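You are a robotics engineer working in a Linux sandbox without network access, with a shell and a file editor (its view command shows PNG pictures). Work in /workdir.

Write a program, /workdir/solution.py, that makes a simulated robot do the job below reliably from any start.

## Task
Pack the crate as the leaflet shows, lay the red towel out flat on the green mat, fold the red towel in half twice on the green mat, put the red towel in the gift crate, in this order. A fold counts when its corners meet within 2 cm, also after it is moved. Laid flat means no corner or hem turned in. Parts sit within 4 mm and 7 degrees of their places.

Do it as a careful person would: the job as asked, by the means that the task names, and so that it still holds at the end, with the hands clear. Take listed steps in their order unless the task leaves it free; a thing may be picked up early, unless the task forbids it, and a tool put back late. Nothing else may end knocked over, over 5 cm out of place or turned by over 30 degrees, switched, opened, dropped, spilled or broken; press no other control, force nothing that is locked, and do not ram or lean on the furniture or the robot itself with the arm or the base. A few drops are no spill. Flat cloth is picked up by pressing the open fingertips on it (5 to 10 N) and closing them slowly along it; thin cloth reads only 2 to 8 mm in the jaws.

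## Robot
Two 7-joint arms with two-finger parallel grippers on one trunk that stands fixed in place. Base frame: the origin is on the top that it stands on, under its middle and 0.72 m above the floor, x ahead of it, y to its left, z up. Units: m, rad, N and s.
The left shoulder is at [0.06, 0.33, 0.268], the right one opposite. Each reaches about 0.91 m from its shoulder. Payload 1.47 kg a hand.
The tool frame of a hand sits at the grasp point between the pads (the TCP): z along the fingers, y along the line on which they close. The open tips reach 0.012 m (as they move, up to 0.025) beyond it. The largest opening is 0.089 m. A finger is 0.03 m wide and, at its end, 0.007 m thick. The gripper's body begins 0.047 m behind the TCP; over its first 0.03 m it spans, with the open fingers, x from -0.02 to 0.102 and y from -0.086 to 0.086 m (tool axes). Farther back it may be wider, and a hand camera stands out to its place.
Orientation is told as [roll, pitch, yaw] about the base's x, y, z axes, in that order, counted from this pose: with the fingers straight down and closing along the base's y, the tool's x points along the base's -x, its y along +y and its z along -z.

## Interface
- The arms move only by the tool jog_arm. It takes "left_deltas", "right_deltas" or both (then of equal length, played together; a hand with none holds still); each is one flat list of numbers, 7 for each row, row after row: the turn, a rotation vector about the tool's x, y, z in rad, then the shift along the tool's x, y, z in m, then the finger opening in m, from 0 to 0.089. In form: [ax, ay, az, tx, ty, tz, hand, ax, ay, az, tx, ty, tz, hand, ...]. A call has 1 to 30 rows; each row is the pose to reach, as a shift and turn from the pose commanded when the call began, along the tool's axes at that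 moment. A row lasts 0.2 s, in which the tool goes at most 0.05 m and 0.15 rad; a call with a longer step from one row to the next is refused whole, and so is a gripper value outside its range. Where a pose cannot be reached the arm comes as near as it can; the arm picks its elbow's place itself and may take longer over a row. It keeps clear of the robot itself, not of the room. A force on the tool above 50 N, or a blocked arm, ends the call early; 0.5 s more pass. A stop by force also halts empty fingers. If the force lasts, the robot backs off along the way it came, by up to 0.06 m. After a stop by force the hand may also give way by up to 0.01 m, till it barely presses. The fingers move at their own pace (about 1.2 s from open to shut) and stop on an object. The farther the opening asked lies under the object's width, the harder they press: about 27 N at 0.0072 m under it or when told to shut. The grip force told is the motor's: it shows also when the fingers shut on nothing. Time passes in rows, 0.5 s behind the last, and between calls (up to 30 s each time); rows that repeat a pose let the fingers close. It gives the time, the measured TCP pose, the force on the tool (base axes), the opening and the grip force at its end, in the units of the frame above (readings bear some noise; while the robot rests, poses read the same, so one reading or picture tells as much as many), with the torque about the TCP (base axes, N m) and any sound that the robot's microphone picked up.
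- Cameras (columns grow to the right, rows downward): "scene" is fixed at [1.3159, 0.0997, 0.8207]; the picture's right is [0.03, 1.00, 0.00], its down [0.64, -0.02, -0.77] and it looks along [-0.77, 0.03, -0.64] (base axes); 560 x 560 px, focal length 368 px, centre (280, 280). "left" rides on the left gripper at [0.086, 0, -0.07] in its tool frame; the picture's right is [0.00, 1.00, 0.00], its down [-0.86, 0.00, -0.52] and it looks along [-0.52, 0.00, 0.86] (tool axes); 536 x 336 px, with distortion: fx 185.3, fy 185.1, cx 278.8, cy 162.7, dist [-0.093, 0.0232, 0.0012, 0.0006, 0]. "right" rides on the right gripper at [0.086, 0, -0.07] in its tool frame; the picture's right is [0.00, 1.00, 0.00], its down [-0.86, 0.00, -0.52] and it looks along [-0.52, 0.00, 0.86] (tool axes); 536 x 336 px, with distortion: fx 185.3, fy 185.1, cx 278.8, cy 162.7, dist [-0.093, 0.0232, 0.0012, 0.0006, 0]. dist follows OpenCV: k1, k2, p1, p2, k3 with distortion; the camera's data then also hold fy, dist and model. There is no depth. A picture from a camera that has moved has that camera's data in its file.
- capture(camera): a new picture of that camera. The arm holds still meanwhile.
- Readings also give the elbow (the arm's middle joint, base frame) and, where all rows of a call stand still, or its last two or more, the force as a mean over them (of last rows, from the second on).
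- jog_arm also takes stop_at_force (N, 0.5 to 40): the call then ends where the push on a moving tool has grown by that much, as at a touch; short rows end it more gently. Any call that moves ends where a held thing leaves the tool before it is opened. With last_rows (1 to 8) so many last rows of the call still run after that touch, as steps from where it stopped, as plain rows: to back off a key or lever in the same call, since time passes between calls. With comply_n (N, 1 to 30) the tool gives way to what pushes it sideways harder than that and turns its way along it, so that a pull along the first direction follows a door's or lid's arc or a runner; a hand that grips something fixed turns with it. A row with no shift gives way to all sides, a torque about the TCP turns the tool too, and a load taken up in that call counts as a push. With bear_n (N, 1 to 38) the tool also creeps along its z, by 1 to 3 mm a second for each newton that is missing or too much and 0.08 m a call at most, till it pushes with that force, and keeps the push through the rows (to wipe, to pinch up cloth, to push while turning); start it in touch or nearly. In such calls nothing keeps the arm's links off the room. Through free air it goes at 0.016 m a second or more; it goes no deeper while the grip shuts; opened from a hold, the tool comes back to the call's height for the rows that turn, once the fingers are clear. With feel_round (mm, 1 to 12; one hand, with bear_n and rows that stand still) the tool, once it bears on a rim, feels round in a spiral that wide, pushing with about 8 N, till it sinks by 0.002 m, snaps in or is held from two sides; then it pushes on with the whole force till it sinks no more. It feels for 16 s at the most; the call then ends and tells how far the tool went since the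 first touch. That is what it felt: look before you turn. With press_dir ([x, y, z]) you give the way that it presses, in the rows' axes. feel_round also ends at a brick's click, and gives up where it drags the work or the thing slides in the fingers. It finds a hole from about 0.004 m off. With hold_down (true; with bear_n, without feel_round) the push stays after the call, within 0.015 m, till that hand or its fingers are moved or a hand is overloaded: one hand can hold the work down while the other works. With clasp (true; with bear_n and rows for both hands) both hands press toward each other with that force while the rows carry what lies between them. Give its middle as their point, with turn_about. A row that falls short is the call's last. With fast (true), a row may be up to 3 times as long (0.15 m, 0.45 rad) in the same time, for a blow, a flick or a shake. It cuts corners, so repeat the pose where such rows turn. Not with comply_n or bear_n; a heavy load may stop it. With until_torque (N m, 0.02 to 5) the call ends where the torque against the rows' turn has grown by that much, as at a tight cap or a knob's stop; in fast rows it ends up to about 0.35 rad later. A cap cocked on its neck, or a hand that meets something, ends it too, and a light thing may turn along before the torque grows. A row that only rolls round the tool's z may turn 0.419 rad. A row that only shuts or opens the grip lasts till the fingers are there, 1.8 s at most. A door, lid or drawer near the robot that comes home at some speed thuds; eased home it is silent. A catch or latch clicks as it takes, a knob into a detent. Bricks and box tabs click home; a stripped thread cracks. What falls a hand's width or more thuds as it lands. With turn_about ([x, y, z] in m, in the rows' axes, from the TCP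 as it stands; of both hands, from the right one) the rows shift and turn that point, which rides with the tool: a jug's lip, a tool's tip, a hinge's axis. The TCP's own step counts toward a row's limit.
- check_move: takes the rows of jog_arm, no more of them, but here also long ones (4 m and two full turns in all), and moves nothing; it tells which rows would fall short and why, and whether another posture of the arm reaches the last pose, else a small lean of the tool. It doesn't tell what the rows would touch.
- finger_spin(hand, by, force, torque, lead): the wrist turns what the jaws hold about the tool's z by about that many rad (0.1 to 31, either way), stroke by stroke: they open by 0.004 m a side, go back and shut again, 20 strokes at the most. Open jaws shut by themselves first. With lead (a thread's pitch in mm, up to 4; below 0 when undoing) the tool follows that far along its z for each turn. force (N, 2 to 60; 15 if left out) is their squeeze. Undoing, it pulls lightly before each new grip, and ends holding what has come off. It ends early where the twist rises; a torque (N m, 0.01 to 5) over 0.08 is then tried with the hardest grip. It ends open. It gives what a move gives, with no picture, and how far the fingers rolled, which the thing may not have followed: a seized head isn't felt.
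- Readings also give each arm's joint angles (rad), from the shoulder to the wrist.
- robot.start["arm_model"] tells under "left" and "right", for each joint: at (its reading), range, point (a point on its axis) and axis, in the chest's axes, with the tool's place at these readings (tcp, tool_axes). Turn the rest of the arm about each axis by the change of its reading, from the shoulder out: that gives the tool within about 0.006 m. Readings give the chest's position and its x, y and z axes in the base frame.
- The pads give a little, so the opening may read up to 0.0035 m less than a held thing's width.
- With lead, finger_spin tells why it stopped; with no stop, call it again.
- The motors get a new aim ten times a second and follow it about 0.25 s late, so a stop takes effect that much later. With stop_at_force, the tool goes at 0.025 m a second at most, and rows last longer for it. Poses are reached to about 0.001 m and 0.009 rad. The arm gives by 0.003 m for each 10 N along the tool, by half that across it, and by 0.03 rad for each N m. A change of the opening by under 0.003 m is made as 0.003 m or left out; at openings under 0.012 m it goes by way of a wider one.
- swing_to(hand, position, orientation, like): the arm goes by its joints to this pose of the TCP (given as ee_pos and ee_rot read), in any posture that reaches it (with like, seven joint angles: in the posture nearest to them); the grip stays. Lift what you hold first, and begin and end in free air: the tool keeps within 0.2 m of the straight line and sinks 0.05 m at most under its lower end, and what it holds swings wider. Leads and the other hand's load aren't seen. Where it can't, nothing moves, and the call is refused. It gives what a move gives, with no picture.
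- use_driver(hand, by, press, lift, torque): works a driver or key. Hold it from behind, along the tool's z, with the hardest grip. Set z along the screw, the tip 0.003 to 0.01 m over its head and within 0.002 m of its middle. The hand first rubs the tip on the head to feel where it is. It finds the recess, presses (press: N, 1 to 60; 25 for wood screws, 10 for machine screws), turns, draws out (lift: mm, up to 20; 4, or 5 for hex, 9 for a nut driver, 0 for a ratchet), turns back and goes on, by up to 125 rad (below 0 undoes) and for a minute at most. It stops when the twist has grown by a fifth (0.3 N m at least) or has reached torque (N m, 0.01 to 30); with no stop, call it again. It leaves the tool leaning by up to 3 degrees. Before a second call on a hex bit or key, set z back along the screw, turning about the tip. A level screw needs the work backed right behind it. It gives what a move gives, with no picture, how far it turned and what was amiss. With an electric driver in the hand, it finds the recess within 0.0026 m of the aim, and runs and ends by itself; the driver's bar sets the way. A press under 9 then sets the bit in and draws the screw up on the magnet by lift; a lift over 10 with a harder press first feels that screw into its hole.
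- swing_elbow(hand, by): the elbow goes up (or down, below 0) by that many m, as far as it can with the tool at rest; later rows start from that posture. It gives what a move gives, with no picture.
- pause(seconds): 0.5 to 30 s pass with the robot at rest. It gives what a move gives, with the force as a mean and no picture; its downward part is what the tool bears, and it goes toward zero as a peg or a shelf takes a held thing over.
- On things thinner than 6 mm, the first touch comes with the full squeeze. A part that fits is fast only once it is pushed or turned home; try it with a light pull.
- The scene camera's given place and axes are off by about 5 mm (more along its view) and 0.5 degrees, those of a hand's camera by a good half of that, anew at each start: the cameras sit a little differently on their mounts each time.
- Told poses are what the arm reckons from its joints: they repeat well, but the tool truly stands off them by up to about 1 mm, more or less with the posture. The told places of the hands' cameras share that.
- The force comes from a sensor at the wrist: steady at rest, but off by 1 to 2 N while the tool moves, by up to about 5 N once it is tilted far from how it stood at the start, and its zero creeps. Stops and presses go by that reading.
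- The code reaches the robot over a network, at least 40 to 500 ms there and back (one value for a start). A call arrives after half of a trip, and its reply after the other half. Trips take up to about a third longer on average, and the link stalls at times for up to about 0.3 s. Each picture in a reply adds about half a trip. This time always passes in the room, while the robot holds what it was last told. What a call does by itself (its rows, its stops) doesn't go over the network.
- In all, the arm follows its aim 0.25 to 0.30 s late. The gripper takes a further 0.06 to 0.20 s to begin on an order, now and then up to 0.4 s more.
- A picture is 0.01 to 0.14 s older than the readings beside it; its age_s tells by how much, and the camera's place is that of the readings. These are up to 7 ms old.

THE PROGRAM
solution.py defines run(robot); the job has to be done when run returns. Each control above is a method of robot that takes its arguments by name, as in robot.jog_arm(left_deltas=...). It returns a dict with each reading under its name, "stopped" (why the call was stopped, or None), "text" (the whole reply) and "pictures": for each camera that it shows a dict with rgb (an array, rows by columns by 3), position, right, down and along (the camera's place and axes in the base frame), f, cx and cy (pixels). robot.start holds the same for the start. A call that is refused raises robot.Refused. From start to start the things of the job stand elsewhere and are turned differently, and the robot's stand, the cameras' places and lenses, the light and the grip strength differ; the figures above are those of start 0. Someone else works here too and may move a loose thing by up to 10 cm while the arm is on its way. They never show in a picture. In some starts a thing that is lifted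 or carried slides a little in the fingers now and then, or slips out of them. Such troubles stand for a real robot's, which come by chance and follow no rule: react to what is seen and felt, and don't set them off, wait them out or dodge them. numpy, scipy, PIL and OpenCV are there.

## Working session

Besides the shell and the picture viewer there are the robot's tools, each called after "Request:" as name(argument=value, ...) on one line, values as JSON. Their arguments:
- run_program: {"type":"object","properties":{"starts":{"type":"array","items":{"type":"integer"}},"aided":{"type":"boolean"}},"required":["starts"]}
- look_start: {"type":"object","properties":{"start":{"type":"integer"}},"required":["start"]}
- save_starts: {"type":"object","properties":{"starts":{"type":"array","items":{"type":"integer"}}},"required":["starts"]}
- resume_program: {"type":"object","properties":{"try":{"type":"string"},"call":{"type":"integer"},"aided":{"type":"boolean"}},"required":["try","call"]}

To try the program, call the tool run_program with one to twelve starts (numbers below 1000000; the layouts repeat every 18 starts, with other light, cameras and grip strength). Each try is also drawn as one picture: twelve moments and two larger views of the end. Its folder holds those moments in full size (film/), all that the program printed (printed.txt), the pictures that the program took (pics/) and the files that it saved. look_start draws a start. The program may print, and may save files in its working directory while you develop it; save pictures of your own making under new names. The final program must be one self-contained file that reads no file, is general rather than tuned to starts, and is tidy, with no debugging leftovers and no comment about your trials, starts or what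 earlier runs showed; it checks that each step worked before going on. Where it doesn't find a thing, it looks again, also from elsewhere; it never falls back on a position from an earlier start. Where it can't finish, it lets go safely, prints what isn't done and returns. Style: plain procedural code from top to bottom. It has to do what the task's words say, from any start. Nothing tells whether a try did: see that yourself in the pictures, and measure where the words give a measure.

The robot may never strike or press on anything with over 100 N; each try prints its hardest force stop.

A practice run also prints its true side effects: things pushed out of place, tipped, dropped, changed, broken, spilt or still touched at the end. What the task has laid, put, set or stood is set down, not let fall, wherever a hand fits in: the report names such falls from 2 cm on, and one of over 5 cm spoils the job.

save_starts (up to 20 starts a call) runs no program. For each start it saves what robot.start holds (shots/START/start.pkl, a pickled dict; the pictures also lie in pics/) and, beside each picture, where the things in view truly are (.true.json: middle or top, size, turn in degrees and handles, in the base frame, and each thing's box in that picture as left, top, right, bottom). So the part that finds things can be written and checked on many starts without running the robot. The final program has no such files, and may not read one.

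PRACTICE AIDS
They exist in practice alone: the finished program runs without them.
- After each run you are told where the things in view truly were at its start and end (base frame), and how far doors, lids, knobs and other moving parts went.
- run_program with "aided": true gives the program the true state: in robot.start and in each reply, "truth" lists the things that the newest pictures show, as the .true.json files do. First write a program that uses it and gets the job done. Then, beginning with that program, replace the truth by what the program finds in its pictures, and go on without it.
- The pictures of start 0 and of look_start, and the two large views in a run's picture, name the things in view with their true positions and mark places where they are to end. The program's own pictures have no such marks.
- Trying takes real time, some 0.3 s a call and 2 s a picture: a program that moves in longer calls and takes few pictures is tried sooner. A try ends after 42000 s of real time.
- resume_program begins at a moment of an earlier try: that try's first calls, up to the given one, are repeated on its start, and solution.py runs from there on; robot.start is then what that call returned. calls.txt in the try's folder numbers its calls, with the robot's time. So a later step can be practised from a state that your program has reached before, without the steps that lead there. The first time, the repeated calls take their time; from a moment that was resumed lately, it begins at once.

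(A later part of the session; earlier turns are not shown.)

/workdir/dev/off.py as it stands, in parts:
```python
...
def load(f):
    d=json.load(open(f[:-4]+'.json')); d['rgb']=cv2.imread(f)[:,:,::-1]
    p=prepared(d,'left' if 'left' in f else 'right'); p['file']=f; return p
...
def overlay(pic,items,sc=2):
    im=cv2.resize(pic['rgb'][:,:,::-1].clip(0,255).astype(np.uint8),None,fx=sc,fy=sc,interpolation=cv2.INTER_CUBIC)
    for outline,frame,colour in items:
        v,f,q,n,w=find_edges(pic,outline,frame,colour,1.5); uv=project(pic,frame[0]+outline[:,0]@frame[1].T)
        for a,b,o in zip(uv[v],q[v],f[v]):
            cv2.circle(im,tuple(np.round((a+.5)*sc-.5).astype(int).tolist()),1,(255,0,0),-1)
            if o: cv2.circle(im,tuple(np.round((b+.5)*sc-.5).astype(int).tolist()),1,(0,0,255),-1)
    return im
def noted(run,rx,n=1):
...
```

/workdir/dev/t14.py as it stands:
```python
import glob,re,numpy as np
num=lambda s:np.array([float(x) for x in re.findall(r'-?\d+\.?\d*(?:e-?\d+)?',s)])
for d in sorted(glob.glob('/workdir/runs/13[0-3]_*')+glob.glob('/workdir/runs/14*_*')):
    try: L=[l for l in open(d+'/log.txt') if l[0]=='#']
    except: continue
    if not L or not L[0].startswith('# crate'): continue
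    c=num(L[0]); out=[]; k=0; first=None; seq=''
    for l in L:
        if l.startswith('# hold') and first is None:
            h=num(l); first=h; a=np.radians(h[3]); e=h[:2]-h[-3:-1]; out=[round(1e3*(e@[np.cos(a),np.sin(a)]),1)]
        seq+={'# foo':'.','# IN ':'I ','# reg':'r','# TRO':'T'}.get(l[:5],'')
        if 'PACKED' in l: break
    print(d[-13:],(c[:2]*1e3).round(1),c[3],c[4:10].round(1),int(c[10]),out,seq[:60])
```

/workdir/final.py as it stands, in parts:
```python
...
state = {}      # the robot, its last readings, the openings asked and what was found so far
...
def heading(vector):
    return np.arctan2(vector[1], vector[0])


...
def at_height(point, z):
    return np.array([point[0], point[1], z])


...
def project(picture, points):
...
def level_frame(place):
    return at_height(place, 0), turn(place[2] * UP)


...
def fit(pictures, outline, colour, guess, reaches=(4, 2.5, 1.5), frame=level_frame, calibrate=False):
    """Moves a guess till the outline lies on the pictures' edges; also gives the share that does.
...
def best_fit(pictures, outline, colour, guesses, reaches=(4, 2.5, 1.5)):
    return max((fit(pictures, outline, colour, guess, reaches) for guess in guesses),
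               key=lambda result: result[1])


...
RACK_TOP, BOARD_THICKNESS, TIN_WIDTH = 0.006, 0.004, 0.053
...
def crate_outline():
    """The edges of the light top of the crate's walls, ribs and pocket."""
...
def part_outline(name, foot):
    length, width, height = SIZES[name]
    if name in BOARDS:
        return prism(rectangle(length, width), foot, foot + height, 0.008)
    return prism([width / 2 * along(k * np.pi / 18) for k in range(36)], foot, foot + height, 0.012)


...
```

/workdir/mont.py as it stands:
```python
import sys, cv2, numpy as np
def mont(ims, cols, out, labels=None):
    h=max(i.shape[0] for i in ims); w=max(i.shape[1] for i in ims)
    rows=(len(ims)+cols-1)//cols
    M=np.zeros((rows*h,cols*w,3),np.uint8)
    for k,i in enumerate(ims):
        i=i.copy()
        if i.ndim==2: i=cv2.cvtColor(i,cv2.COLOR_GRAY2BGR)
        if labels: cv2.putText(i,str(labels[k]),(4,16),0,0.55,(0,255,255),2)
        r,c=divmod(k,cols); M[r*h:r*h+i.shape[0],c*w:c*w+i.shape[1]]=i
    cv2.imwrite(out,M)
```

```bash
cd /workdir; sed -i "s/if l.startswith('# hold') and first is None/if l.startswith('# hold [(') and first is None/" dev/t14.py; python dev/t14.py
```

```text
131_start1008 [ 35.9 657.1] 0.94 [ 0.6 -1.6 -0.2 -1.6  5.5 -3.8] 3 [] T
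131_start1010 [ 35.8 657.5] 0.94 [ 0.8  1.1 -2.7 -1.2 -2.7 -2.3] 4 [] ..I .I ...I I 
131_start1011 [ 35.7 657.4] 0.94 [-1.5  0.5 -2.2 -1.6  2.3  5.6] 4 [] .I .I I .I 
131_start1012 [ 35.8 656.4] 0.92 [ 2.2  2.  -4.3 -3.   3.8 -0.6] 4 [] .I .I I T
131_start1013 [ 35.3 657.2] 0.92 [ 3.3 -2.4  3.   3.1  1.  -4. ] 4 [] ...I I I T
131_start1014 [ 35.6 657.7] 0.94 [-0.1  2.6  1.2 -2.5 -4.7  4.4] 4 [] I ...I I I 
131_start1015 [689.9 440.5] 0.94 [-3.3  2.5  2.9 -3.8  1.7  8.9] 3 [] ...r..............rT
131_start1016 [ 35.7 657.2] 0.92 [-2.7  1.4  1.5 -6.1 -1.3 -3.2] 4 [] .I .I .I .I T
131_start1017 [ 35.4 657.3] 0.93 [ 2.  -1.8 -2.1 -1.4  0.8 -1.2] 4 [] I I .I T
132_start1008 [ 36.  656.9] 0.91 [ 0.6 -1.6 -0.1 -2.2  5.6 -6.5] 4 [np.float64(1.7)] .....I TTTTTTTTTT
132_start1012 [ 35.8 656.5] 0.92 [ 2.2  2.1 -4.2 -3.1  3.9  1.4] 4 [np.float64(-1.2)] ..I I I I 
132_start1013 [ 35.3 657.1] 0.93 [ 3.5 -2.4  3.1  3.5  0.5 -3.3] 4 [np.float64(2.6)] ............r..I .I I TTT...I TTTTTTTTT
132_start1015 [690.  440.8] 0.94 [-3.5  2.4  3.5 -4.1 -0.2 11.9] 3 [np.float64(0.1)] ...........I ..............r..............r......I I T......
132_start1016 [ 35.6 657.2] 0.91 [-2.5  1.8  1.5 -5.5 -2.  -1.1] 4 [np.float64(1.6)] ..............r...........r..........I .I ....I I 
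132_start1017 [ 35.5 657.2] 0.94 [ 2.2 -1.8 -2.2 -1.   0.  -1.4] 4 [np.float64(0.4)] I I I I 
133_start1008 [ 36.  656.9] 0.93 [ 0.6 -1.8  0.  -2.1  5.8 -5.1] 4 [np.float64(2.8)] .r..............r........r....I I .I ..I 
133_start1010 [ 35.8 657.6] 0.94 [ 0.8  0.9 -2.8 -1.7 -2.6 -4.1] 4 [np.float64(1.3)] ..I I .I I 
133_start1011 [ 35.8 657.3] 0.92 [-1.8  0.4 -2.3 -1.6  3.   5.3] 4 [np.float64(-0.6)] .I .I .I I 
133_start1012 [ 35.8 656.5] 0.95 [ 2.2  2.2 -4.2 -2.7  4.2  1.4] 4 [np.float64(-1.1)] .I .I ..I I 
133_start1013 [ 35.3 657.2] 0.94 [ 3.2 -2.5  3.   3.   0.7 -2.4] 4 [np.float64(0.8)] .r..I .I I TTTTTTTTTT
133_start1014 [ 35.6 657.6] 0.93 [-0.2  2.6  1.2 -2.7 -5.   6.6] 4 [np.float64(1.1)] .....rI ...I I ..I 
133_start1015 [690.7 442.1] 0.72 [ -5.1   3.9   4.1  -2.4  10.  -18.6] 3 [np.float64(-0.9)] T..I TT.I T.I ....I 
133_start1016 [ 35.6 657.1] 0.93 [-2.7  1.8  1.6 -5.5 -1.3 -0.9] 4 [np.float64(0.8)] ....I .I I T.I 
133_start1017 [ 35.4 657.3] 0.93 [ 2.2 -1.7 -2.1 -0.1 -0.  -2.4] 4 [np.float64(-1.6)] TT.....r....r..r.rTI .I I I 
133_start1018 [ 35.4 657.2] 0.95 [ 0.9  3.5 -3.3 -1.4  2.   3.1] 4 [np.float64(-2.3)] T...r.....r..r...I ......I I I 
133_start1020 [ 35.3 657.9] 0.95 [ 1.4  1.   1.2  3.6 -3.4  1.2] 4 [np.float64(0.6)] ........I .I .I I 
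133_start1021 [ 35.6 657.2] 0.93 [-3.3  0.3 -5.6  2.6 -1.3  5.5] 4 [np.float64(-0.0)] ...I .I .I .I 
140_start1013 [ 35.3 657.3] 0.94 [ 3.5 -2.5  3.2  3.4  1.  -8.3] 4 [np.float64(1.5)] ...rI .........I I .rI 
140_start1022 [ 35.3 657.8] 0.93 [ 2.5  2.2 -4.5  4.4 -3.5 -0.3] 4 [np.float64(1.1)] ....I .I ..I .I 
140_start1023 [ 35.6 657.4] 0.91 [-1.3 -0.5  5.7 -1.2 -1.6 -5. ] 4 [np.float64(0.6)] ......I ...I I TI 
140_start1024 [ 35.5 657.4] 0.93 [ 0.5  1.5 -3.7 -7.3  1.2  3.7] 4 [np.float64(1.7)] ....I .I I TI 
140_start1026 [ 35.2 658.2] 0.9 [-0.9  0.2  0.3  3.2 -1.3  5.8] 4 [np.float64(1.8)] ....I .I .I TTTTTTTTTT
140_start1028 [ 35.1 657.9] 0.92 [-0.4  2.2  4.3  2.5 -0.9  1.2] 4 [np.float64(2.9)] .......r......r............r.I I .I T..I 
140_start1029 [ 36.3 656.9] 0.93 [ 0.8  0.3 -2.9 -1.9 -1.3 -5.6] 4 [np.float64(-2.8)] .I ....I TTTTI ..I 
140_start1030 [ 36.3 657.2] 0.94 [ 0.4  3.2  1.7 -5.   0.6 -2.4] 4 [np.float64(-1.1)] ..I I I ........r...I 
140_start1033 [689.9 439.6] 0.92 [ 1.4  2.4 -6.8  3.1 -0.   0.9] 3 [np.float64(-0.2)] I I T.I TTTTTTTTTT
140_start1034 [ 35.3 657.3] 0.95 [ 2.9  1.3  4.8 -2.9 -6.2  1.4] 4 [np.float64(2.5)] .r..r..r...rT...r.....r..r..rT..........r.........r...r....r
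140_start1051 [688.6 440. ] 0.84 [ 7.6 -1.4  2.9 -1.8 -8.7  8.5] 3 [np.float64(-0.4)] ........r...r..........r.............rTT.......TT...T...rTT.
```

```bash
cd /workdir; cat > dev/t15.py <<'E'
from off import *
num=lambda s:np.array([float(x) for x in re.findall(r'-?\d+\.?\d*(?:e-?\d+)?',s)])
T=np.array([0.544,0.0565]); A=np.array([[1,1],[-1,1]])/2**.5
for d in sorted(glob.glob('/workdir/runs/133_*')+glob.glob('/workdir/runs/14*_*')):
    run=d[-13:]
    if int(run[-4:])%18==7: continue
    N=noted(run,r'^# long divider',4); H=noted(run,r'^# hold',1)
    h=num(H[0][0]); a=np.radians(h[3]); e=h[:2]-h[-3:-1]
    g=num(N[0][0])[:3]; out=part_outline('long divider',RACK_TOP); each=[]
    for f in N[0][2]:
        p=load(f)
        if p['told'][0][1]<0.3: each.append('%s%d:%.1f'%(p['hand'][0],np.degrees(heading(p['told'][1][:,0]))-45,1e3*A[0]@(fit([p],out,'blue',g,(3,2,1.5,1.5))[0][:2]-T)))
    print(run,[(1e3*A@(num(n[0])[:2]-T)).round(1).tolist() for n in N[:2]],round(1e3*(e@[np.cos(a),np.sin(a)]),1),each)
E
cd dev; python t15.py
```

```text
133_start1008 [[1.1, -0.1], [2.9, -0.4]] 2.8 ['l-180:0.3', 'l-89:1.4']
133_start1010 [[0.6, -0.4], [1.8, -0.2]] 1.3 ['l-180:0.5', 'l-89:0.7']
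133_start1011 [[0.3, -0.7], [-0.8, -0.5]] -0.6 ['l-179:0.2', 'l-89:0.4']
133_start1012 [[-0.2, 0.8], [-0.6, -0.2]] -1.1 ['l-180:-1.4', 'l-89:0.0']
133_start1013 [[0.9, 0.5], [1.6, -0.1]] 0.8 ['l-180:0.2', 'l-90:1.5']
133_start1014 [[0.4, -1.0], [0.8, -1.1]] 1.1 ['l90:0.4', 'l-179:0.0', 'l-90:0.8']
133_start1016 [[0.8, -0.2], [1.5, -0.4]] 0.8 ['l89:0.9', 'l-179:0.4', 'l-89:0.8']
133_start1017 [[0.8, -0.2], [1.6, -0.6]] -1.6 ['l90:0.8', 'l-179:0.4', 'l-89:1.2']
133_start1018 [[0.8, -0.3], [1.6, -0.4]] -2.3 ['l-180:0.3', 'l-89:1.1']
133_start1020 [[0.8, 0.5], [1.7, 0.0]] 0.6 ['l-179:0.1', 'l-90:1.5']
133_start1021 [[-0.4, 0.1], [0.9, -0.2]] -0.0 ['l90:-0.4', 'l-180:-0.8', 'l-90:0.3']
140_start1013 [[1.1, 0.2], [1.6, -0.2]] 1.5 ['l-180:0.8', 'l-90:1.1']
140_start1022 [[1.3, 0.5], [1.9, 0.1]] 1.1 ['l89:1.4', 'l-179:1.0', 'l-90:1.5']
140_start1023 [[1.3, -0.4], [1.3, -0.7]] 0.6 ['l90:1.4', 'l-180:1.1', 'l-90:1.5']
140_start1024 [[1.2, -0.1], [2.5, -0.4]] 1.7 ['l-179:0.4', 'l-89:1.4']
140_start1026 [[0.8, -0.2], [1.8, -0.1]] 1.8 ['l-180:0.3', 'l-90:0.9']
140_start1028 [[0.8, 0.1], [3.2, 0.1]] 2.9 ['l89:1.1', 'l-179:0.1', 'l-89:1.1']
140_start1029 [[-0.5, 0.2], [-2.4, -0.4]] -2.8 ['l-180:-0.7', 'l-90:-0.6']
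140_start1030 [[0.9, -0.5], [0.1, -1.0]] -1.1 ['l-179:0.6', 'l-90:1.0']
140_start1034 [[2.1, -0.2], [3.1, -0.3]] 2.5 ['l-180:1.9', 'l-89:2.1']
```

```bash
cd /workdir; grep -n "^#" runs/140_start1051/log.txt | grep -v spotted | cut -c1-150 | awk '{ if ($2=="foot") {gsub(/ +/," "); sub(/^[0-9]+:# foot/,""); printf "%s;", $0} else print "\n" $0}' | sed 's/\([0-9]\.[0-9]\)[0-9][0-9][0-9]\( -\?[0-9]\|\]\)/\1\2/g; s/\([0-9]\.[0-9]\)[0-9][0-9][0-9]\( -\?[0-9]\|\]\)/\1\2/g' | grep -v '^$' | head -64
```

```text
25:# crate [0.6 0.44   4.7] 0.84 [ 7.595  -1.3721  2.8 -1.7 -8.7174  8.4] 3
26:# mat [0.6 0.0 1.5]
27:# found tea tin [ 0.805  -0.3275  0.    ]
28:# found candle tin [ 0.63   -0.4075  0.    ]
29:# found cocoa tin [ 0.755  -0.2225  0.    ]
39:# long divider [ 0.6 -0.3 -0.0] 0.59
40:# right mount [ 0.649  -0.3 -0.0] [-2.5413  0.6031  1.9 -3.019   4.5531  0.8]
41:# first short divider [ 0.5 -0.2233  0.0] 0.79
42:# first short divider [ 0.5 -0.2 -0.0] 0.9
43:# notch 702.6 852.83875
44:# greeting board [ 0.6 -0.2543  1.56  ] 0.8
48:# long divider [ 0.6 -0.3 -0.0] 1.0
57:# stood [([0.537, -0.062, 0.028], -91.0, 0, 0.003)]
70:# located [ 0.5 -0.0609  0.0] [-0.001  -0.0 -1.    ] [([0.537, -0.062, 0.028], -91.0, 0, 0.003)]
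73:# long divider [ 0.5 -0.0 -1.5] 0.56
81:# crate [ 690.0339  438.9 4703.809 ] 0.96
82:# hold [([0.634, 0.44, 0.101], 90.0, 0, 0.075)] [0.6 0.4 0.125 ]
 0.0431 [0.1 0.0 0.044 ] 2.1 0.03; 0.0431 [-1.0 0.4 -0.7] 3.2 -0.14; 0.0431 [-0.152 1.3 0.1] 3.1 0.05; 0.0431 [ 1.2 -1.4 -0.7] 3.2 -0.03; 0.0431 [-0.8 -1.8 0.1] 1.5 -0.11; 0.0431 [1.1 1.2 0.161 ] 2.6 0.09; 0.0328 [-0.894 -1.0 0.161 ] 0.5 -0.07; 0.0248 [-1.5 -0.7 0.1] 2.4 -0.15;
119:# regripped [([0.732, 0.438, 0.03], -65.0, 0, 0.005)]
122:# crate [ 689.9832  438.796  4701.8] 0.93
123:# hold [([0.635, 0.439, 0.103], 89.0, 0, 0.077)] [0.6 0.4 0.1]
 0.0418 [-0.51 -0.0 -0.4] 2.6 -0.01; 0.0418 [ 0.2 0.6 -0.194 ] 1.8 -0.05; 0.0235 [-1.4 -1.1 0.6] 2.4 -0.05;
143:# regripped [([0.732, 0.437, 0.03], -65.0, 0, 0.005)]
146:# crate [ 689.5329  438.1 4702.989 ] 0.93
147:# hold [([0.634, 0.44, 0.102], 89.0, 0, 0.077)] [0.6 0.4 0.1]
 0.0421 [-0.4 -0.1 -0.562 ] 2.5 0.05; 0.0421 [0.618 0.6 0.491 ] 2.3 -0.06; 0.0421 [-2.2 -1.0 0.4] 2.3 -0.07; 0.0421 [-0.2 1.267 0.4] 2.6 -0.03; 0.0421 [ 0.5 -0.9 -0.562 ] 2.9 0.1; 0.0421 [-0.1 -0.4 0.4] 2.8 -0.06; 0.0421 [-1.6 1.7 -0.5] 1.3 0.18; 0.0421 [0.2 2.5 0.491 ] 1.8 -0.02; 0.0245 [-1.3 -2.3 -0.5] 0.6 -0.06; 0.0245 [-0.6 -1.9 -0.5] 1.6 -0.04;
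188:# regripped [([0.731, 0.437, 0.03], -65.0, 0, 0.005)]
191:# crate [ 689.5361  438.2 4703.632 ] 0.83
192:# hold [([0.634, 0.439, 0.103], 89.0, 0, 0.078)] [0.6 0.438  0.125 ]
 0.042 [ 0.5 0.2 -0.0] 2.6 0.01; 0.042 [-0.2 -0.8 -0.0] 2.6 0.07; 0.042 [1.1 1.2 1.0] 2.5 0.05; 0.042 [-2.7 1.8 0.0] 2.2 0.05; 0.042 [-0.4 0.5 0.0] 1.2 0.1; 0.042 [ 1.7 -0.9 -0.0] 3.2 -0.05; 0.042 [-0.3 1.1 -0.9] 1.6 0.09; 0.042 [-2.2 -1.563 0.4] 2.8 -0.03; 0.042 [-0.4 -1.6 0.417 ] 1.2 -0.12; 0.042 [ 2.0 -2.0 -0.9] 3.1 0.02; 0.042 [-1.6 -2.4 0.0] 2.0 0.04; 0.042 [2.018 1.0 0.0] 2.2 -0.04; 0.0236 [ 0.6 -3.5 -0.9] 2.0 -0.08;
242:# regripped [([0.732, 0.437, 0.03], -65.0, 0, 0.005)]
243:# TROUBLE the long divider did not go in
249:# stood [([0.538, -0.065, 0.028], -90.0, 0, 0.003)]
261:# located [ 0.5 -0.0639  0.0] [ 0.0 -0.0 -0.9] [([0.538, -0.065, 0.028], -90.0, 0, 0.003)]
264:# long divider [ 0.5 -0.0692  1.5] 0.56
269:# TROUBLE stopped in row 5 (left hand): the held thing left the tool; the commanded pose is now the measured one
281:# located [ 0.5 -0.0651  0.0] [-0.0 -0.0 -1.    ] [([0.54, -0.067, 0.028], -91.0, 0, 0.003)]
284:# long divider [ 0.5 -0.0 -1.5] 0.74
292:# crate [ 688.7264  438.4 4707.185 ] 0.95
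293:# hold [([0.633, 0.435, 0.1], 89.0, 0, 0.075)] [0.6 0.4 0.1]
 0.0437 [-0.0 0.9 0.3] 2.9 -0.11; 0.0437 [-0.1 -0.7 0.4] 1.3 -0.13; 0.0437 [-0.8 -0.1 0.3] 1.7 0.01; 0.0437 [ 1.1 -0.7 -0.5] 1.2 -0.1; 0.0437 [-0.0 -0.7 -0.702 ] 2.0 0.01; 0.0437 [-0.563 2.074 0.351] 1.8 0.02; 0.0257 [-1.6 -1.1 0.2] 2.4 -0.1;
321:# TROUBLE stopped in row 14 (left hand): the held thing left the tool; the commanded pose is now the measured one
333:# located [0.6 0.4 0.0] [ 0.006   0.9 -0.011 ] [([0.676, 0.402, 0.007], 30.0, 90, 0.005)]
338:# plan 1 [('(305,-64,24)', np.float64(0.0)), ('(-43,-77,163)', np.float64(0.08)), ('(-96,-5,166)', np.float64(0.01))]
341:# short by 0.039137927653810536 [([0.676, 0.402, 0.007], 30.0, 90, 0.005)]
346:# TROUBLE the fingers met something at the long divider
359:# located [0.7 0.4 0.0] [0.0 1.     0.0] [([0.701, 0.416, 0.007], 30.0, 90, 0.005)]
365:# plan 1 [('(318,-38,24)', np.float64(0.02)), ('(-43,-77,163)', np.float64(0.08)), ('(-96,-5,166)', np.float64(0.01))]
368:# short by 0.0015294200753226122 [([0.701, 0.416, 0.007], 30.0, 90, 0.005)]
375:# meeting [([0.661, -0.027, 0.15], -17.0, 45, 0.131)] [-0.0008  0.001  -0.0]
386:# stood [([0.536, -0.063, 0.028], 89.0, 0, 0.003)]
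399:# located [ 0.5 -0.0616  0.03  ] [-0.0 -0.0 -1.    ] [([0.536, -0.063, 0.028], 89.0, 0, 0.003)]
402:# long divider [ 0.5 -0.0 -1.5] 0.67
409:# crate [ 688.3219  438.4 4709.9] 0.93
410:# hold [([0.634, 0.434, 0.1], -91.0, 0, 0.075)] [0.6 0.4 0.1]
 0.0441 [-0.3 0.6 0.2] 2.9 0.03; 0.029 [-0.0 -0.2 -0.0] 0.3 -0.04; 0.029 [-0.1 -0.3 -0.0] 1.3 -0.16;
426:# TROUBLE stopped in row 11 (left hand): the held thing left the tool; the commanded pose is now the measured one
438:# located [0.6 0.4 0.0] [0.0 0.9 0.0] [([0.651, 0.451, 0.007], -130.0, 90, 0.005)]
444:# plan 1 [('(379,-29,24)', np.float64(0.77)), ('(-67,22,163)', np.float64(0.45)), ('(-96,-25,166)', np.float64(0.05))]
448:# short by 0.0016925427525441672 [([0.651, 0.451, 0.007], -130.0, 90, 0.005)]
455:# meeting [([0.661, -0.027, 0.15], -1.0, 44, 0.13)] [-0.0018  0.0012  0.0]
466:# stood [([0.536, -0.038, 0.028], 90.0, 1, 0.003)]
478:# located [ 0.5 -0.0368  0.0] [0.0 0.0 1.    ] [([0.536, -0.038, 0.028], 90.0, 0, 0.003)]
481:# long divider [ 0.5 -0.0 -1.5] 0.72
```

```bash
cd /workdir/dev; cat > t16.py <<'E'
from off import *
ims=[]
for run in ('140_start1051','133_start1015'):
    N=noted(run,r'^# crate \[0',3)[0]; print(N[0]); v=np.array([float(x) for x in re.findall(r'-?\d+\.?\d*',N[0])]); state['mount']['left']=v[4:10]/1e3
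    for f in N[2]:
        p=load(f); im=overlay(p,[(crate_outline(),level_frame(v[:3]),'wood')],2); c=(project(p,at_height(v[:2],0.04))*2).astype(int); x=np.clip(c[0]-260,0,1072-520); y=np.clip(c[1]-250,0,672-500); ims.append(im[y:y+500,x:x+520])
cv2.imwrite('/workdir/viz/a.png',np.vstack([np.hstack(ims[:3]),np.hstack(ims[3:])]))
E
python t16.py; grep -h "^# crate \[0" ../runs/13[123]_start1015/log.txt ../runs/140_start1033/log.txt
```

```text
# crate [0.6886 0.44   4.7042] 0.84 [ 7.595  -1.3721  2.8689 -1.7661 -8.7174  8.4988] 3
# crate [0.6907 0.4421 4.7349] 0.72 [ -5.0918   3.9483   4.1217  -2.3909   9.9578 -18.5931] 3
# crate [0.6899 0.4405 4.7095] 0.94 [-3.294   2.487   2.9096 -3.7908  1.6518  8.8923] 3
# crate [0.69   0.4408 4.7065] 0.94 [-3.4803  2.3529  3.4848 -4.1411 -0.2188 11.9307] 3
# crate [0.6917 0.4449 4.6924] 0.67 [-3.4803  2.3529  3.4848 -4.1411 -0.2188 11.9307] 3
# crate [0.6916 0.4446 4.6931] 0.62 [-3.4803  2.3529  3.4848 -4.1411 -0.2188 11.9307] 3
# crate [0.6907 0.4421 4.7349] 0.72 [ -5.0918   3.9483   4.1217  -2.3909   9.9578 -18.5931] 3
# crate [0.6902 0.4404 4.7122] 0.96 [-1.7241  2.5063  2.9578 -4.1014 -3.3455  3.7837] 3
# crate [0.6899 0.4396 4.7154] 0.92 [ 1.4473  2.3878 -6.7708  3.1034 -0.028   0.8703] 3
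```

View /workdir/viz/a.png

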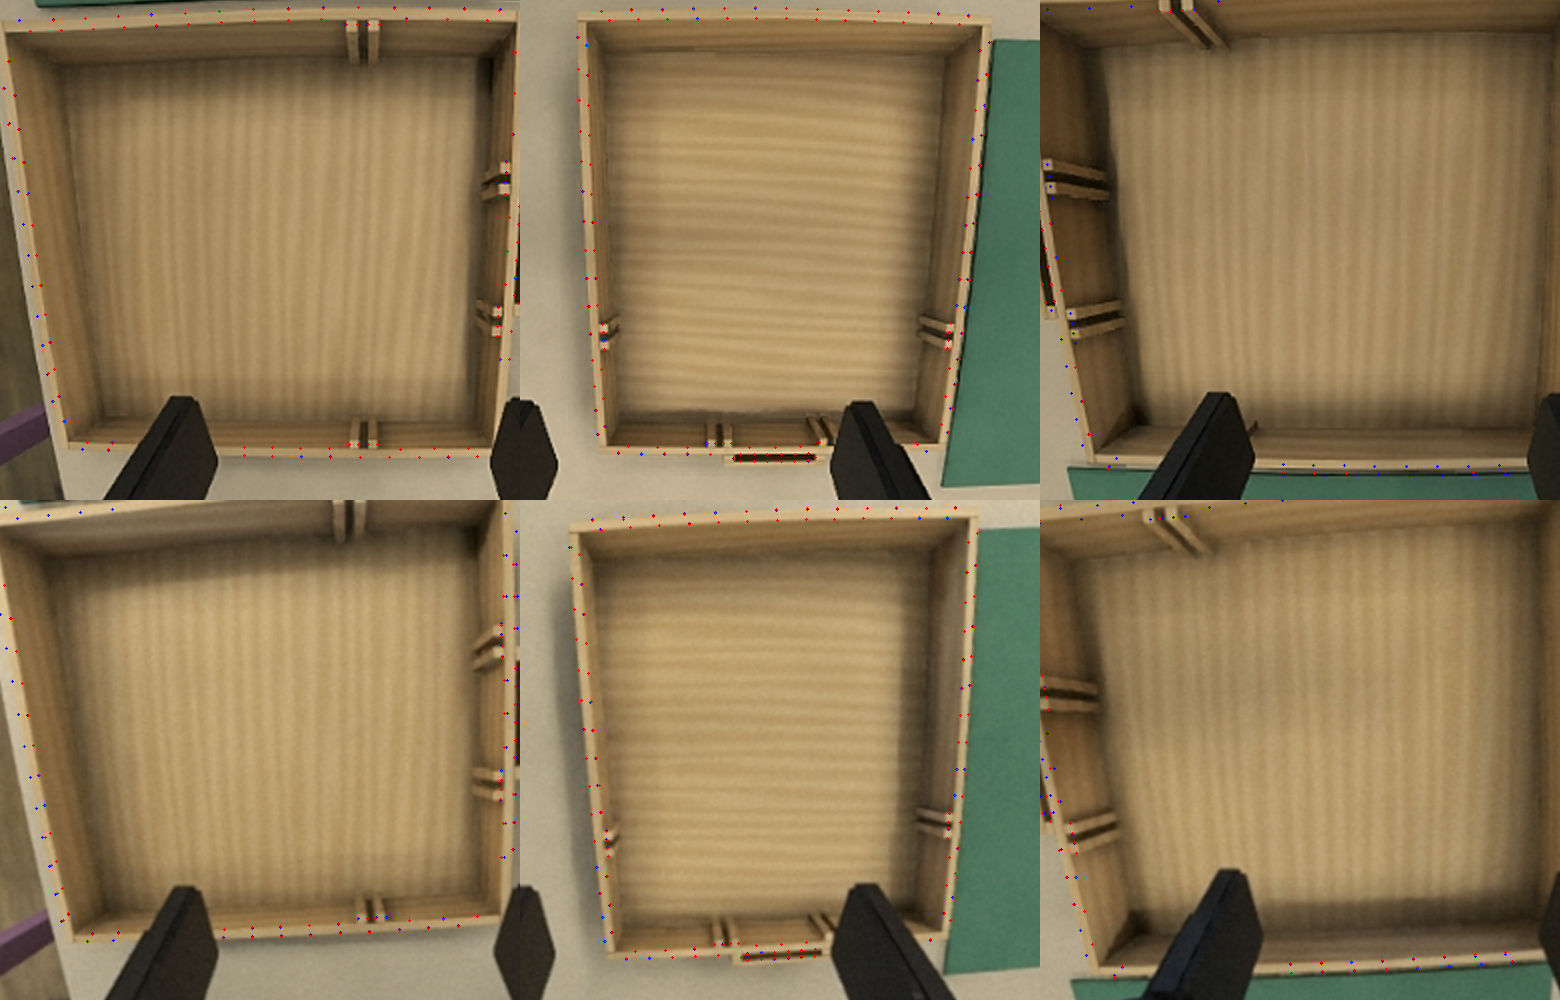

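```bash
cd /workdir/dev; cat > t17.py <<'E'
from off import *
import time
o=crate_outline()
for run in ['140_start1051','133_start1015','131_start1015','132_start1015','140_start1033']+['140_start%d'%s for s in (1013,1022,1023,1026,1028,1029,1030,1034)]+['133_start1013']:
    L=noted(run,r'^# crate \[0',3)[0][0]; v=np.array([float(x) for x in re.findall(r'-?\d+\.?\d*',L)]); P=[load(f) for f in noted(run,r'^# crate \[0',int(v[10]))[0][2]]
    T=np.array([0.69,0.44,4.7124]) if v[0]>0.5 else np.array([0.0356,0.6573,5.4978])
    pl=v[:3]; state['mount']['left']=v[4:10]/1e3; print(run,((pl-T)*1e3).round(1),v[3],v[4:10].round(1))
    t=time.time()
    for r in ((6,5,4,3,2,1.5),(4,3,2,1.5,1.5)):
        pl,sh=fit(P,o,'wood',pl,r,calibrate=True); print('             ',((pl-T)*1e3).round(1),round(sh,2),(state['mount']['left']*1e3).round(1))
E
python t17.py
```

```text
140_start1051 [-1.4  0.  -8.2] 0.84 [ 7.6 -1.4  2.9 -1.8 -8.7  8.5]
              [-1.4  0.  -8.2] 0.84 [ 7.6 -1.4  2.9 -1.8 -8.7  8.5]
              [ -1.4  -0.5 -12.7] 0.85 [ 7.6 -2.2  2.7 -3.9 -9.1 13.5]
133_start1015 [ 0.7  2.1 22.5] 0.72 [ -5.1   3.9   4.1  -2.4  10.  -18.6]
              [ 0.9  2.1 23.1] 0.73 [ -4.8   4.    4.   -1.8   9.1 -19.3]
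              [ 1.3  2.1 25.4] 0.77 [ -4.1   4.    3.7  -1.    6.8 -21.4]
131_start1015 [-0.1  0.5 -2.9] 0.94 [-3.3  2.5  2.9 -3.8  1.7  8.9]
              [-0.1  0.5 -2.9] 0.94 [-3.3  2.5  2.9 -3.8  1.7  8.9]
              [-0.1  0.5 -2.8] 0.94 [-3.3  2.5  2.9 -3.8  1.7  8.9]
132_start1015 [ 0.   0.8 -5.9] 0.94 [-3.5  2.4  3.5 -4.1 -0.2 11.9]
              [-0.   0.8 -5.9] 0.95 [-3.5  2.4  3.5 -4.1 -0.2 11.9]
              [-0.   0.8 -5.9] 0.95 [-3.5  2.4  3.5 -4.2 -0.2 11.9]
140_start1033 [-0.1 -0.4  3. ] 0.92 [ 1.4  2.4 -6.8  3.1 -0.   0.9]
              [-0.1 -0.4  3. ] 0.92 [ 1.4  2.4 -6.8  3.1 -0.   0.9]
              [-0.1 -0.4  3. ] 0.92 [ 1.5  2.4 -6.8  3.1 -0.1  0.9]
140_start1013 [-0.3  0.   2.7] 0.94 [ 3.5 -2.5  3.2  3.4  1.  -8.3]
              [-0.3 -0.   2.7] 0.94 [ 3.5 -2.5  3.2  3.4  1.  -8.3]
              [-0.3 -0.   2.7] 0.94 [ 3.5 -2.5  3.2  3.4  1.  -8.3]
140_start1022 [-0.3  0.5 -1.1] 0.93 [ 2.5  2.2 -4.5  4.4 -3.5 -0.3]
              [-0.3  0.5 -1.1] 0.93 [ 2.5  2.2 -4.5  4.4 -3.5 -0.3]
              [-0.3  0.5 -1.1] 0.93 [ 2.5  2.2 -4.5  4.3 -3.5 -0.3]
140_start1023 [0.  0.1 0.4] 0.91 [-1.3 -0.5  5.7 -1.2 -1.6 -5. ]
              [-0.   0.1  0.4] 0.91 [-1.3 -0.5  5.7 -1.2 -1.6 -5. ]
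              [-0.   0.1  0.5] 0.91 [-1.3 -0.5  5.7 -1.2 -1.6 -5. ]
140_start1026 [-0.4  0.9 -3.6] 0.9 [-0.9  0.2  0.3  3.2 -1.3  5.8]
              [-0.4  0.9 -3.6] 0.9 [-0.9  0.2  0.3  3.2 -1.3  5.8]
              [-0.4  0.9 -3.6] 0.9 [-0.9  0.2  0.3  3.2 -1.3  5.8]
140_start1028 [-0.5  0.6 -2.4] 0.92 [-0.4  2.2  4.3  2.5 -0.9  1.2]
              [-0.5  0.6 -2.4] 0.92 [-0.4  2.2  4.3  2.5 -0.9  1.2]
              [-0.5  0.6 -2.4] 0.92 [-0.4  2.2  4.3  2.5 -0.9  1.2]
140_start1029 [ 0.7 -0.4 -0.2] 0.93 [ 0.8  0.3 -2.9 -1.9 -1.3 -5.6]
              [ 0.7 -0.4 -0.2] 0.93 [ 0.8  0.3 -2.9 -1.9 -1.3 -5.6]
              [ 0.7 -0.4 -0.2] 0.93 [ 0.8  0.3 -2.9 -1.9 -1.3 -5.6]
140_start1030 [ 0.7 -0.1  2.1] 0.94 [ 0.4  3.2  1.7 -5.   0.6 -2.4]
              [ 0.7 -0.1  2.1] 0.94 [ 0.4  3.2  1.7 -5.   0.6 -2.4]
              [ 0.7 -0.1  2. ] 0.94 [ 0.4  3.2  1.7 -5.   0.6 -2.4]
140_start1034 [-0.3  0.   1.6] 0.95 [ 2.9  1.3  4.8 -2.9 -6.2  1.4]
              [-0.3  0.   1.6] 0.95 [ 2.9  1.3  4.8 -2.9 -6.2  1.4]
              [-0.3  0.   1.6] 0.95 [ 2.9  1.3  4.8 -2.9 -6.2  1.4]
133_start1013 [-0.3 -0.1 -3.2] 0.94 [ 3.2 -2.5  3.   3.   0.7 -2.4]
              [-0.3 -0.1 -3.2] 0.94 [ 3.2 -2.5  3.   3.   0.7 -2.4]
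              [-0.3 -0.1 -3.2] 0.94 [ 3.2 -2.5  3.   3.   0.7 -2.4]
```

```bash
cd /workdir/dev; cat > t17.py <<'E'
from off import *
o=crate_outline()
for run,m in (('133_start1015',[-1.7,2.5,3,-4.1,-3.3,3.8]),('131_start1015',[-1.7,2.5,3,-4.1,-3.3,3.8]),('132_start1015',[-1.7,2.5,3,-4.1,-3.3,3.8]),('140_start1051',[3,0,3,0,0,0]),('140_start1013',[3.3,-2.5,3,3,1,-5]),('133_start1013',[3.3,-2.5,3,3,1,-5])):
    L=noted(run,r'^# crate \[0',3)[0][0]; v=np.array([float(x) for x in re.findall(r'-?\d+\.?\d*',L)]); P=[load(f) for f in noted(run,r'^# crate \[0',int(v[10]))[0][2]]
    T=np.array([0.69,0.44,4.7124]) if v[0]>0.5 else np.array([0.0356,0.6573,5.4978])
    state['mount']['left']=np.array(m)/1e3; print(run)
    for p in P:
        pl,sh=best_fit([p],o,'wood',[T+[a,b,0] for a in (-.004,0,.004) for b in (-.004,0,.004)],(5,3,2,1.5)); print('   ',((pl-T)*1e3).round(1),round(sh,2),p['raw'].get('age_s'),p['raw']['position'],p['raw']['right'])
E
python t17.py; sed -n 14,25p ../runs/140_start1051/log.txt | cut -c1-250
```

```text
133_start1015
    [0.  0.7 1.2] 0.87 0.104 [0.6399, 0.4529, 0.2505] [-0.9985, 0.0537, -0.0052]
    [0.2 0.8 0.2] 1.0 0.124 [0.6926, 0.5001, 0.2802] [-0.0489, -0.9989, -0.0035]
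    [-2.2  4.4  0.4] 0.51 0.104 [0.7393, 0.4505, 0.2304] [0.9989, -0.0472, 0.0008]
131_start1015
    [-0.2  0.4  1.2] 0.89 0.131 [0.6385, 0.4485, 0.2507] [-0.9985, 0.0543, -0.0027]
    [0.  1.3 0.5] 1.0 0.115 [0.6926, 0.4952, 0.2809] [-0.0528, -0.9986, -0.0057]
    [-0.  -0.1 -0.8] 0.92 0.116 [0.7393, 0.4426, 0.2311] [0.9986, -0.0512, 0.0002]
132_start1015
    [-0.9  0.8 -0.1] 0.74 0.122 [0.6399, 0.4482, 0.2515] [-0.9986, 0.0537, 0.0016]
    [0.4 0.6 1. ] 0.99 0.127 [0.6919, 0.496, 0.2802] [-0.0516, -0.9987, -0.0047]
    [ 0.1  0.2 -1.1] 0.86 0.11 [0.7399, 0.4432, 0.2298] [0.9984, -0.058, -0.0008]
140_start1051
    [1.5 1.8 2.6] 0.9 0.128 [0.6349, 0.4413, 0.2479] [-1.0, -0.0026, 0.0006]
    [-1.8  2.3  1.7] 0.96 0.109 [0.6853, 0.4912, 0.2787] [-0.0003, -1.0, 0.0024]
    [-4.   2.1 10.3] 0.88 0.101 [0.7357, 0.4407, 0.2288] [1.0, -0.0018, -0.0021]
140_start1013
    [-0.5 -0.3 -0.3] 0.88 0.096 [-0.0056, 0.6248, 0.2504] [-0.7087, -0.7055, -0.0008]
    [-0.5 -0.  -0.7] 0.95 0.105 [-0.0054, 0.6958, 0.2798] [0.7041, -0.7101, 0.0011]
    [-0.5 -0.  -0.7] 0.96 0.105 [0.0652, 0.6954, 0.231] [0.7036, 0.7106, -0.0016]
    [ 0.1  0.1 -0.1] 0.94 0.106 [0.0651, 0.6239, 0.2597] [-0.7064, 0.7078, -0.0007]
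133_start1013
    [-0.4 -0.1 -1.1] 0.87 0.114 [-0.0053, 0.6249, 0.2506] [-0.705, -0.7091, -0.0061]
    [-0.2 -0.  -0.8] 0.94 0.109 [-0.0042, 0.696, 0.2794] [0.7051, -0.7091, -0.0035]
    [-0.1 -0.1 -0.1] 0.98 0.112 [0.0653, 0.6958, 0.2307] [0.7059, 0.7083, -0.0026]
    [-0.4 -0.2 -0.7] 0.95 0.113 [0.0644, 0.6248, 0.2601] [-0.7074, 0.7068, -0.0044]
14 check_move every row is in reach
15 jog_a t=34.1 (5) l n=30 p=[0.6167, 0.4931, 0.2279] r=[-0.002, 0.353, 1.572] F=[-0.2, 0.0, 0.6] T=[0.02, -0.04, 0.03] w=0.0888 g=0.1 q=[-0.25, 0.5, -0.22, 1.38, 0.43, 1.44, -2.12]  
16 jog_a t=35.2 (1) l n=2 p=[0.6353, 0.4984, 0.1536] r=[0.0, 0.351, 1.572] F=[0.0, 0.1, 0.8] T=[0.01, -0.02, 0.01] w=0.0888 g=0.1 q=[-0.26, 0.62, -0.2, 1.4, 0.45, 1.31, -2.16]  
17 capture {'camera': 'left'}
18 check_move every row is in reach
19 jog_a t=39.5 (3) l n=15 p=[0.6285, 0.491, 0.1836] r=[0.002, 0.351, -3.142] F=[0.0, 0.0, 0.0] T=[0.0, 0.01, 0.01] w=0.0888 g=0.0 q=[0.12, 0.26, -0.45, 1.98, 0.38, 0.61, -0.57]  
20 capture {'camera': 'left'}
21 check_move every row is in reach
22 jog_a t=43.9 (3) l n=16 p=[0.7358, 0.3848, 0.1334] r=[-0.002, 0.355, -1.573] F=[0.1, 0.0, 0.3] T=[0.0, 0.01, 0.01] w=0.0888 g=0.1 q=[0.44, 0.97, -0.75, 1.11, 0.26, 1.21, 1.44]  
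23 swing t=45.2 (1) l n=0 p=[0.7357, 0.3866, 0.1345] r=[0.002, 0.356, -1.569] F=[0.7, -0.8, 2.3] T=[0.03, 0.08, 0.05] w=0.0888 g=0.1 q=[0.3, 0.89, -0.48, 1.11, 0.01, 1.19, 1.56] {'by': 0.3} ['left hand out of reach, approached as far as the arm can: 
24 capture {'camera': 'left'}
# crate [0.6886 0.44   4.7042] 0.84 [ 7.595  -1.3721  2.8689 -1.7661 -8.7174  8.4988] 3
```

```bash
cd /workdir; sed -n 333,422p src/d_pack.py; sed -n 136,145p src/c_things.py; sed -n 165,241p src/c_things.py
```

```text
# ---------------------------------------------------------------- tins

CLEAR_RIM = 0.62      # how clearly the rim of an upright tin's lid shows at least


def tin_grip(hand, name):
    """A yaw and lean that reach a tin and keep the open fingers off its neighbours."""
    place = at_height(state["places"][name], state["feet"][name] + TINS[name][1] - TIN_GRIP_DEPTH)
    others = [at_height(other, place[2]) for key, other in state["places"].items() if key != name]

    def cost(grip):
        tips = [place + side * 0.05 * along(grip[0] + np.pi / 2) for side in (-1, 1)]
        room = min([0.075] + [norm(tip - other) for tip in tips for other in others])
        return grip[1] + 0.1 * wrist_turn(hand, place, grip[0]) - 40 * room

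    grips = [(bearing_of(hand, place) + np.pi + aside, lean) for aside in np.radians(np.arange(-90, 91, 15))
             for lean in (0.0, 0.2, 0.4, 0.6) if distance_of(hand, place) < 0.7 + 0.27 * lean * np.cos(aside)]
    for yaw, lean in sorted(grips, key=cost)[:12]:
        if can_reach(hand, place, leaning(yaw, lean)):
            return yaw, lean
    raise Trouble(f"the {name} is out of reach")


def refine_tin(pictures, name, guess, foot):
    """Where a tin stands near a guess, by the rim of its lid, and how clearly that rim shows there."""
    spokes = np.array([along(angle) for angle in 2 * HALF_TURN])
    for reach, cell in ((0.036, 0.0015), (0.002, 0.00025)):
        middles = grid(guess, reach, cell).reshape(-1, 1, 3) + (foot + SIZES[name][2]) * UP
        shown, seen = 0.0, 2.0
        for picture in pictures:
            layers = np.dstack([picture["rgb"], picture["free"], coloured(picture, PART_COLOURS[name])])
            lid, inner, outer = (sample(layers, project(picture, middles + (TIN_WIDTH / 2 + gap) * spokes))
                                 for gap in (-0.004, -0.0012, 0.0012))
            step = np.linalg.norm(ndimage.uniform_filter1d((inner - outer)[..., :3], 5, axis=1, mode="wrap"), axis=-1)
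            shown = shown + (step / (step + 8) * outer[..., 3]).sum(1) * np.minimum(2 * lid[..., 4].mean(1), 1)
            seen = seen + outer[..., 3].sum(1)
        guess = middles[np.argmax(shown / seen), 0, :2]
    return guess, np.max(shown / seen)


def take_tin(hand, name):
    """Takes a tin near its top; gives the lean of the hand."""
    yaw, lean = tin_grip(hand, name)
    axes, place, foot = leaning(yaw, lean), state["places"][name], state["feet"][name]
    top = foot + SIZES[name][2]
    travel(hand, at_height(place, top) - 0.07 * axes[:, 2], axes, width=OPEN)
    place, share = refine_tin([look(hand)], name, place, foot)
    note(name, place, round(share, 2), round(yaw, 2), lean, part(name))
    if share < CLEAR_RIM:
        raise Trouble(f"the {name} is not where it was")
    grip = at_height(place, top - TIN_GRIP_DEPTH)
    move(hand, grip - 0.04 * axes[:, 2], width=0.075)
    if move(hand, grip, step=0.005, stop_at_force=3.0):
        if norm(pose(hand)[0] - grip) > 0.01:
            raise Trouble(f"the fingers met something at the {name}")
        rise(hand, aim(hand)[0][2] + 0.006)
    grip_part(hand, name, TIN_WIDTH)
    return lean


def put_tin(name, lean):
    """Sets a tin into its cell; if it does not stand in the middle, takes it by its top and shifts it."""
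    z = FLOOR + SIZES[name][2] - TIN_GRIP_DEPTH
    look_at_crate(lambda: upright_pose("left", name, place_in_crate(name), z + 0.075, lean))
    move("left", at_height(place_in_crate(name), z + 0.068))
    descend("left", z - 0.004, 3.0, step=0.003)
    note(name, "down", round(pose("left")[0][2] - z, 4))
    if pose("left")[0][2] > z + 0.025:
        raise Trouble(f"the {name} did not go into its cell")
    for _ in range(3):
        set_fingers("left", TIN_WIDTH + 0.006)
        move("left", at_height(aim("left")[0], z + 0.07), step=0.02)
        picture = follow_crate() or look("left")
        goal = place_in_crate(name)
        seen, share = refine_tin([picture], name, goal, FLOOR)
        note("check", name, (seen - goal[:2]) * 1e3, round(share, 2), part(name))
        if share < CLEAR_RIM:
            break
        if norm(seen - goal[:2]) < 0.0028:
            return
        move("left", at_height(seen, z + 0.04), width=0.066)
        descend("left", DIVIDER_TOP + 0.025 + 0.015 * lean, 3.0, step=0.003)
        grip_part("left", name, TIN_WIDTH)
        move("left", at_height(goal, aim("left")[0][2] + 0.002), step=0.002)
        descend("left", aim("left")[0][2] - 0.004, 3.0, step=0.001)
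    raise Trouble(f"the {name} does not stand in its place")


# ---------------------------------------------------------------- a part that has been moved or has fallen


def spot_tin(pictures, name, area=WORK_AREA):
    colour, height = TINS[name]
    cells = grid(*area)
    layer = votes(pictures, colour, [height], cells, mat_pixels if colour == "green" else None)
    score, guess = search(layer, cells, (TIN_WIDTH,), [0.0])[0]
    return guess if score > 0.35 else None


def telltale(picture, name):
    """The pixels that give a part away: its colour where that is not the mat's, or the greeting's heart."""
    if name == "greeting board":
        labels = ndimage.label(coloured(picture, "heart") & (picture["hsv"][..., 2] > 0.35))[0]
        return ndimage.maximum_filter((np.bincount(labels.ravel()) < 400)[labels], 5)
    pixels = coloured(picture, PART_COLOURS[name])
    mat = pixels & mat_pixels(picture)
    if name == "tea tin" and mat.any():
        tint = cv2.blur(picture["rgb"] / (picture["rgb"][..., 1:2] + 1), (3, 3))
        pixels &= ~mat | (np.linalg.norm(tint - np.median(tint[mat], 0), axis=-1) > 0.07)
    return ndimage.binary_opening(pixels, iterations=3 if name in TINS else 1)


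def likeness(pictures, name, middles, axes, gap):
    """For each pose of a part: how much of its outline has its colour within and another one without."""
    length, width, height = SIZES[name]
    corners = rectangle(length, width) if name in BOARDS else [0.512 * width * along(k * np.pi / 6) for k in range(12)]
    outline = prism(corners, -height / 2, height / 2, 0.018)
    outline[:, 1] = (outline[:, 2] + outline[:, 3]) * np.minimum(gap, 0.4 * SIZES[name])
    points, outward, face, other = np.einsum("nij,skj->knsi", axes, outline, optimize=True)
    points, rarity = points + middles[:, None], 0.8 if edge_colour(name) else 0.2
    total, count = 0.0, 0.05 * len(outline) * len(pictures)
    for picture in pictures:
        layers = np.dstack([picture["rgb"], coloured(picture, PART_COLOURS[name]), picture["free"]])
        inner, outer = (sample(layers, project(picture, points + side * outward)) for side in (-1, 1))
        sight = camera(picture)[0] - points
        seen = (((sight * face).sum(-1) > 0) != ((sight * other).sum(-1) > 0)) * inner[..., 4] * outer[..., 4]
        step = np.tanh(np.linalg.norm(inner[..., :3] - outer[..., :3], axis=-1) / 30)
        total = total + (seen * step * inner[..., 3] * (1 - rarity * outer[..., 3])).sum(1)
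        count = count + seen.sum(1)
    return total / count


def spot_pose(pictures, name, around, reach):
    """The score, middle and axes of a part: the best of many poses are kept and varied, ever more finely."""
    chance = state["chance"]
    cells = np.concatenate([grid(around, reach, 0.006) + z * UP for z in np.arange(0.006, 0.06, 0.008)])
    seen = sum(sample(np.dstack([telltale(picture, name) & picture["free"], picture["free"]]), project(picture, cells))
               for picture in pictures)
    odds = (seen[..., 0] / (seen[..., 1] + 0.5)).ravel().astype(float) ** 6 + 1e-12
    middles = chance.choice(cells.reshape(-1, 3), 8000, p=odds / odds.sum())
    axes = Rotation.random(len(middles), chance).as_matrix()
    swing = np.minimum(50, 3 / SIZES[name][[2, 0, 0]])
    for gap in np.geomspace(0.008, 0.002, 20):
        scores = likeness(pictures, name, middles, axes, gap) * (abs(middles[:, 2] - 0.035) < 0.04)
        best = np.argsort(-scores)[:int(16000 * gap)]
        parents = np.resize(best, 900)
        change = gap * chance.normal(size=(2, 900, 3)) * chance.random((900, 1))
        change[:, :len(best)] = 0.0
        middles = middles[parents] + change[0]
        axes = axes[parents] @ Rotation.from_rotvec(swing * change[1]).as_matrix()
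    guess = np.r_[middles[0], turn_between(np.eye(3), axes[0])]
    values, share = fit(pictures, part_outline(name, -SIZES[name][2] / 2), edge_colour(name), guess, (3, 2), free_frame)
    note("spotted", name, round(scores.max(), 2), round(share, 2))
    return scores.max(), *free_frame(values)


def marks(name):
    """Points, from a part's middle, at which its colour is missing: its label, slots, notch or writing."""
    if name in TINS:
        return np.array([at_height(TIN_WIDTH / 2 * along(k / 3), z) for k in range(19) for z in (-0.012, -0.018)])
    xs, zs = {"blue": ([-0.039, 0.039], [0.006, 0.012, 0.018]), "yellow": ([0.034], [-0.006, -0.012, -0.018]),
              "white": (np.arange(-0.016, 0.017, 0.002), np.arange(0.016, 0.034, 0.002))}[PART_COLOURS[name]]
    return np.array(list(product(xs, [0.0], zs)))


def right_way_round(pictures, name, middle, axes):
    """Of the axes that give the same outline, those that fit the part's marks. A tin's y is made level."""
    def colour_at_marks(way):
        return sum(sample(contrast(picture, PART_COLOURS[name]), project(picture, middle + marks(name) @ way.T)).sum()
                   for picture in pictures)

    if name in TINS:
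        level = unit(np.cross(axes[:, 2], UP))
        axes = np.array([np.cross(level, axes[:, 2]), level, axes[:, 2]]).T
    ways = [axes * signs for signs in ([1, 1, 1], [-1, -1, 1], [1, -1, -1], [-1, 1, -1])]
    return min((way for way in ways if way[2, 2] > -0.85), key=colour_at_marks)
```

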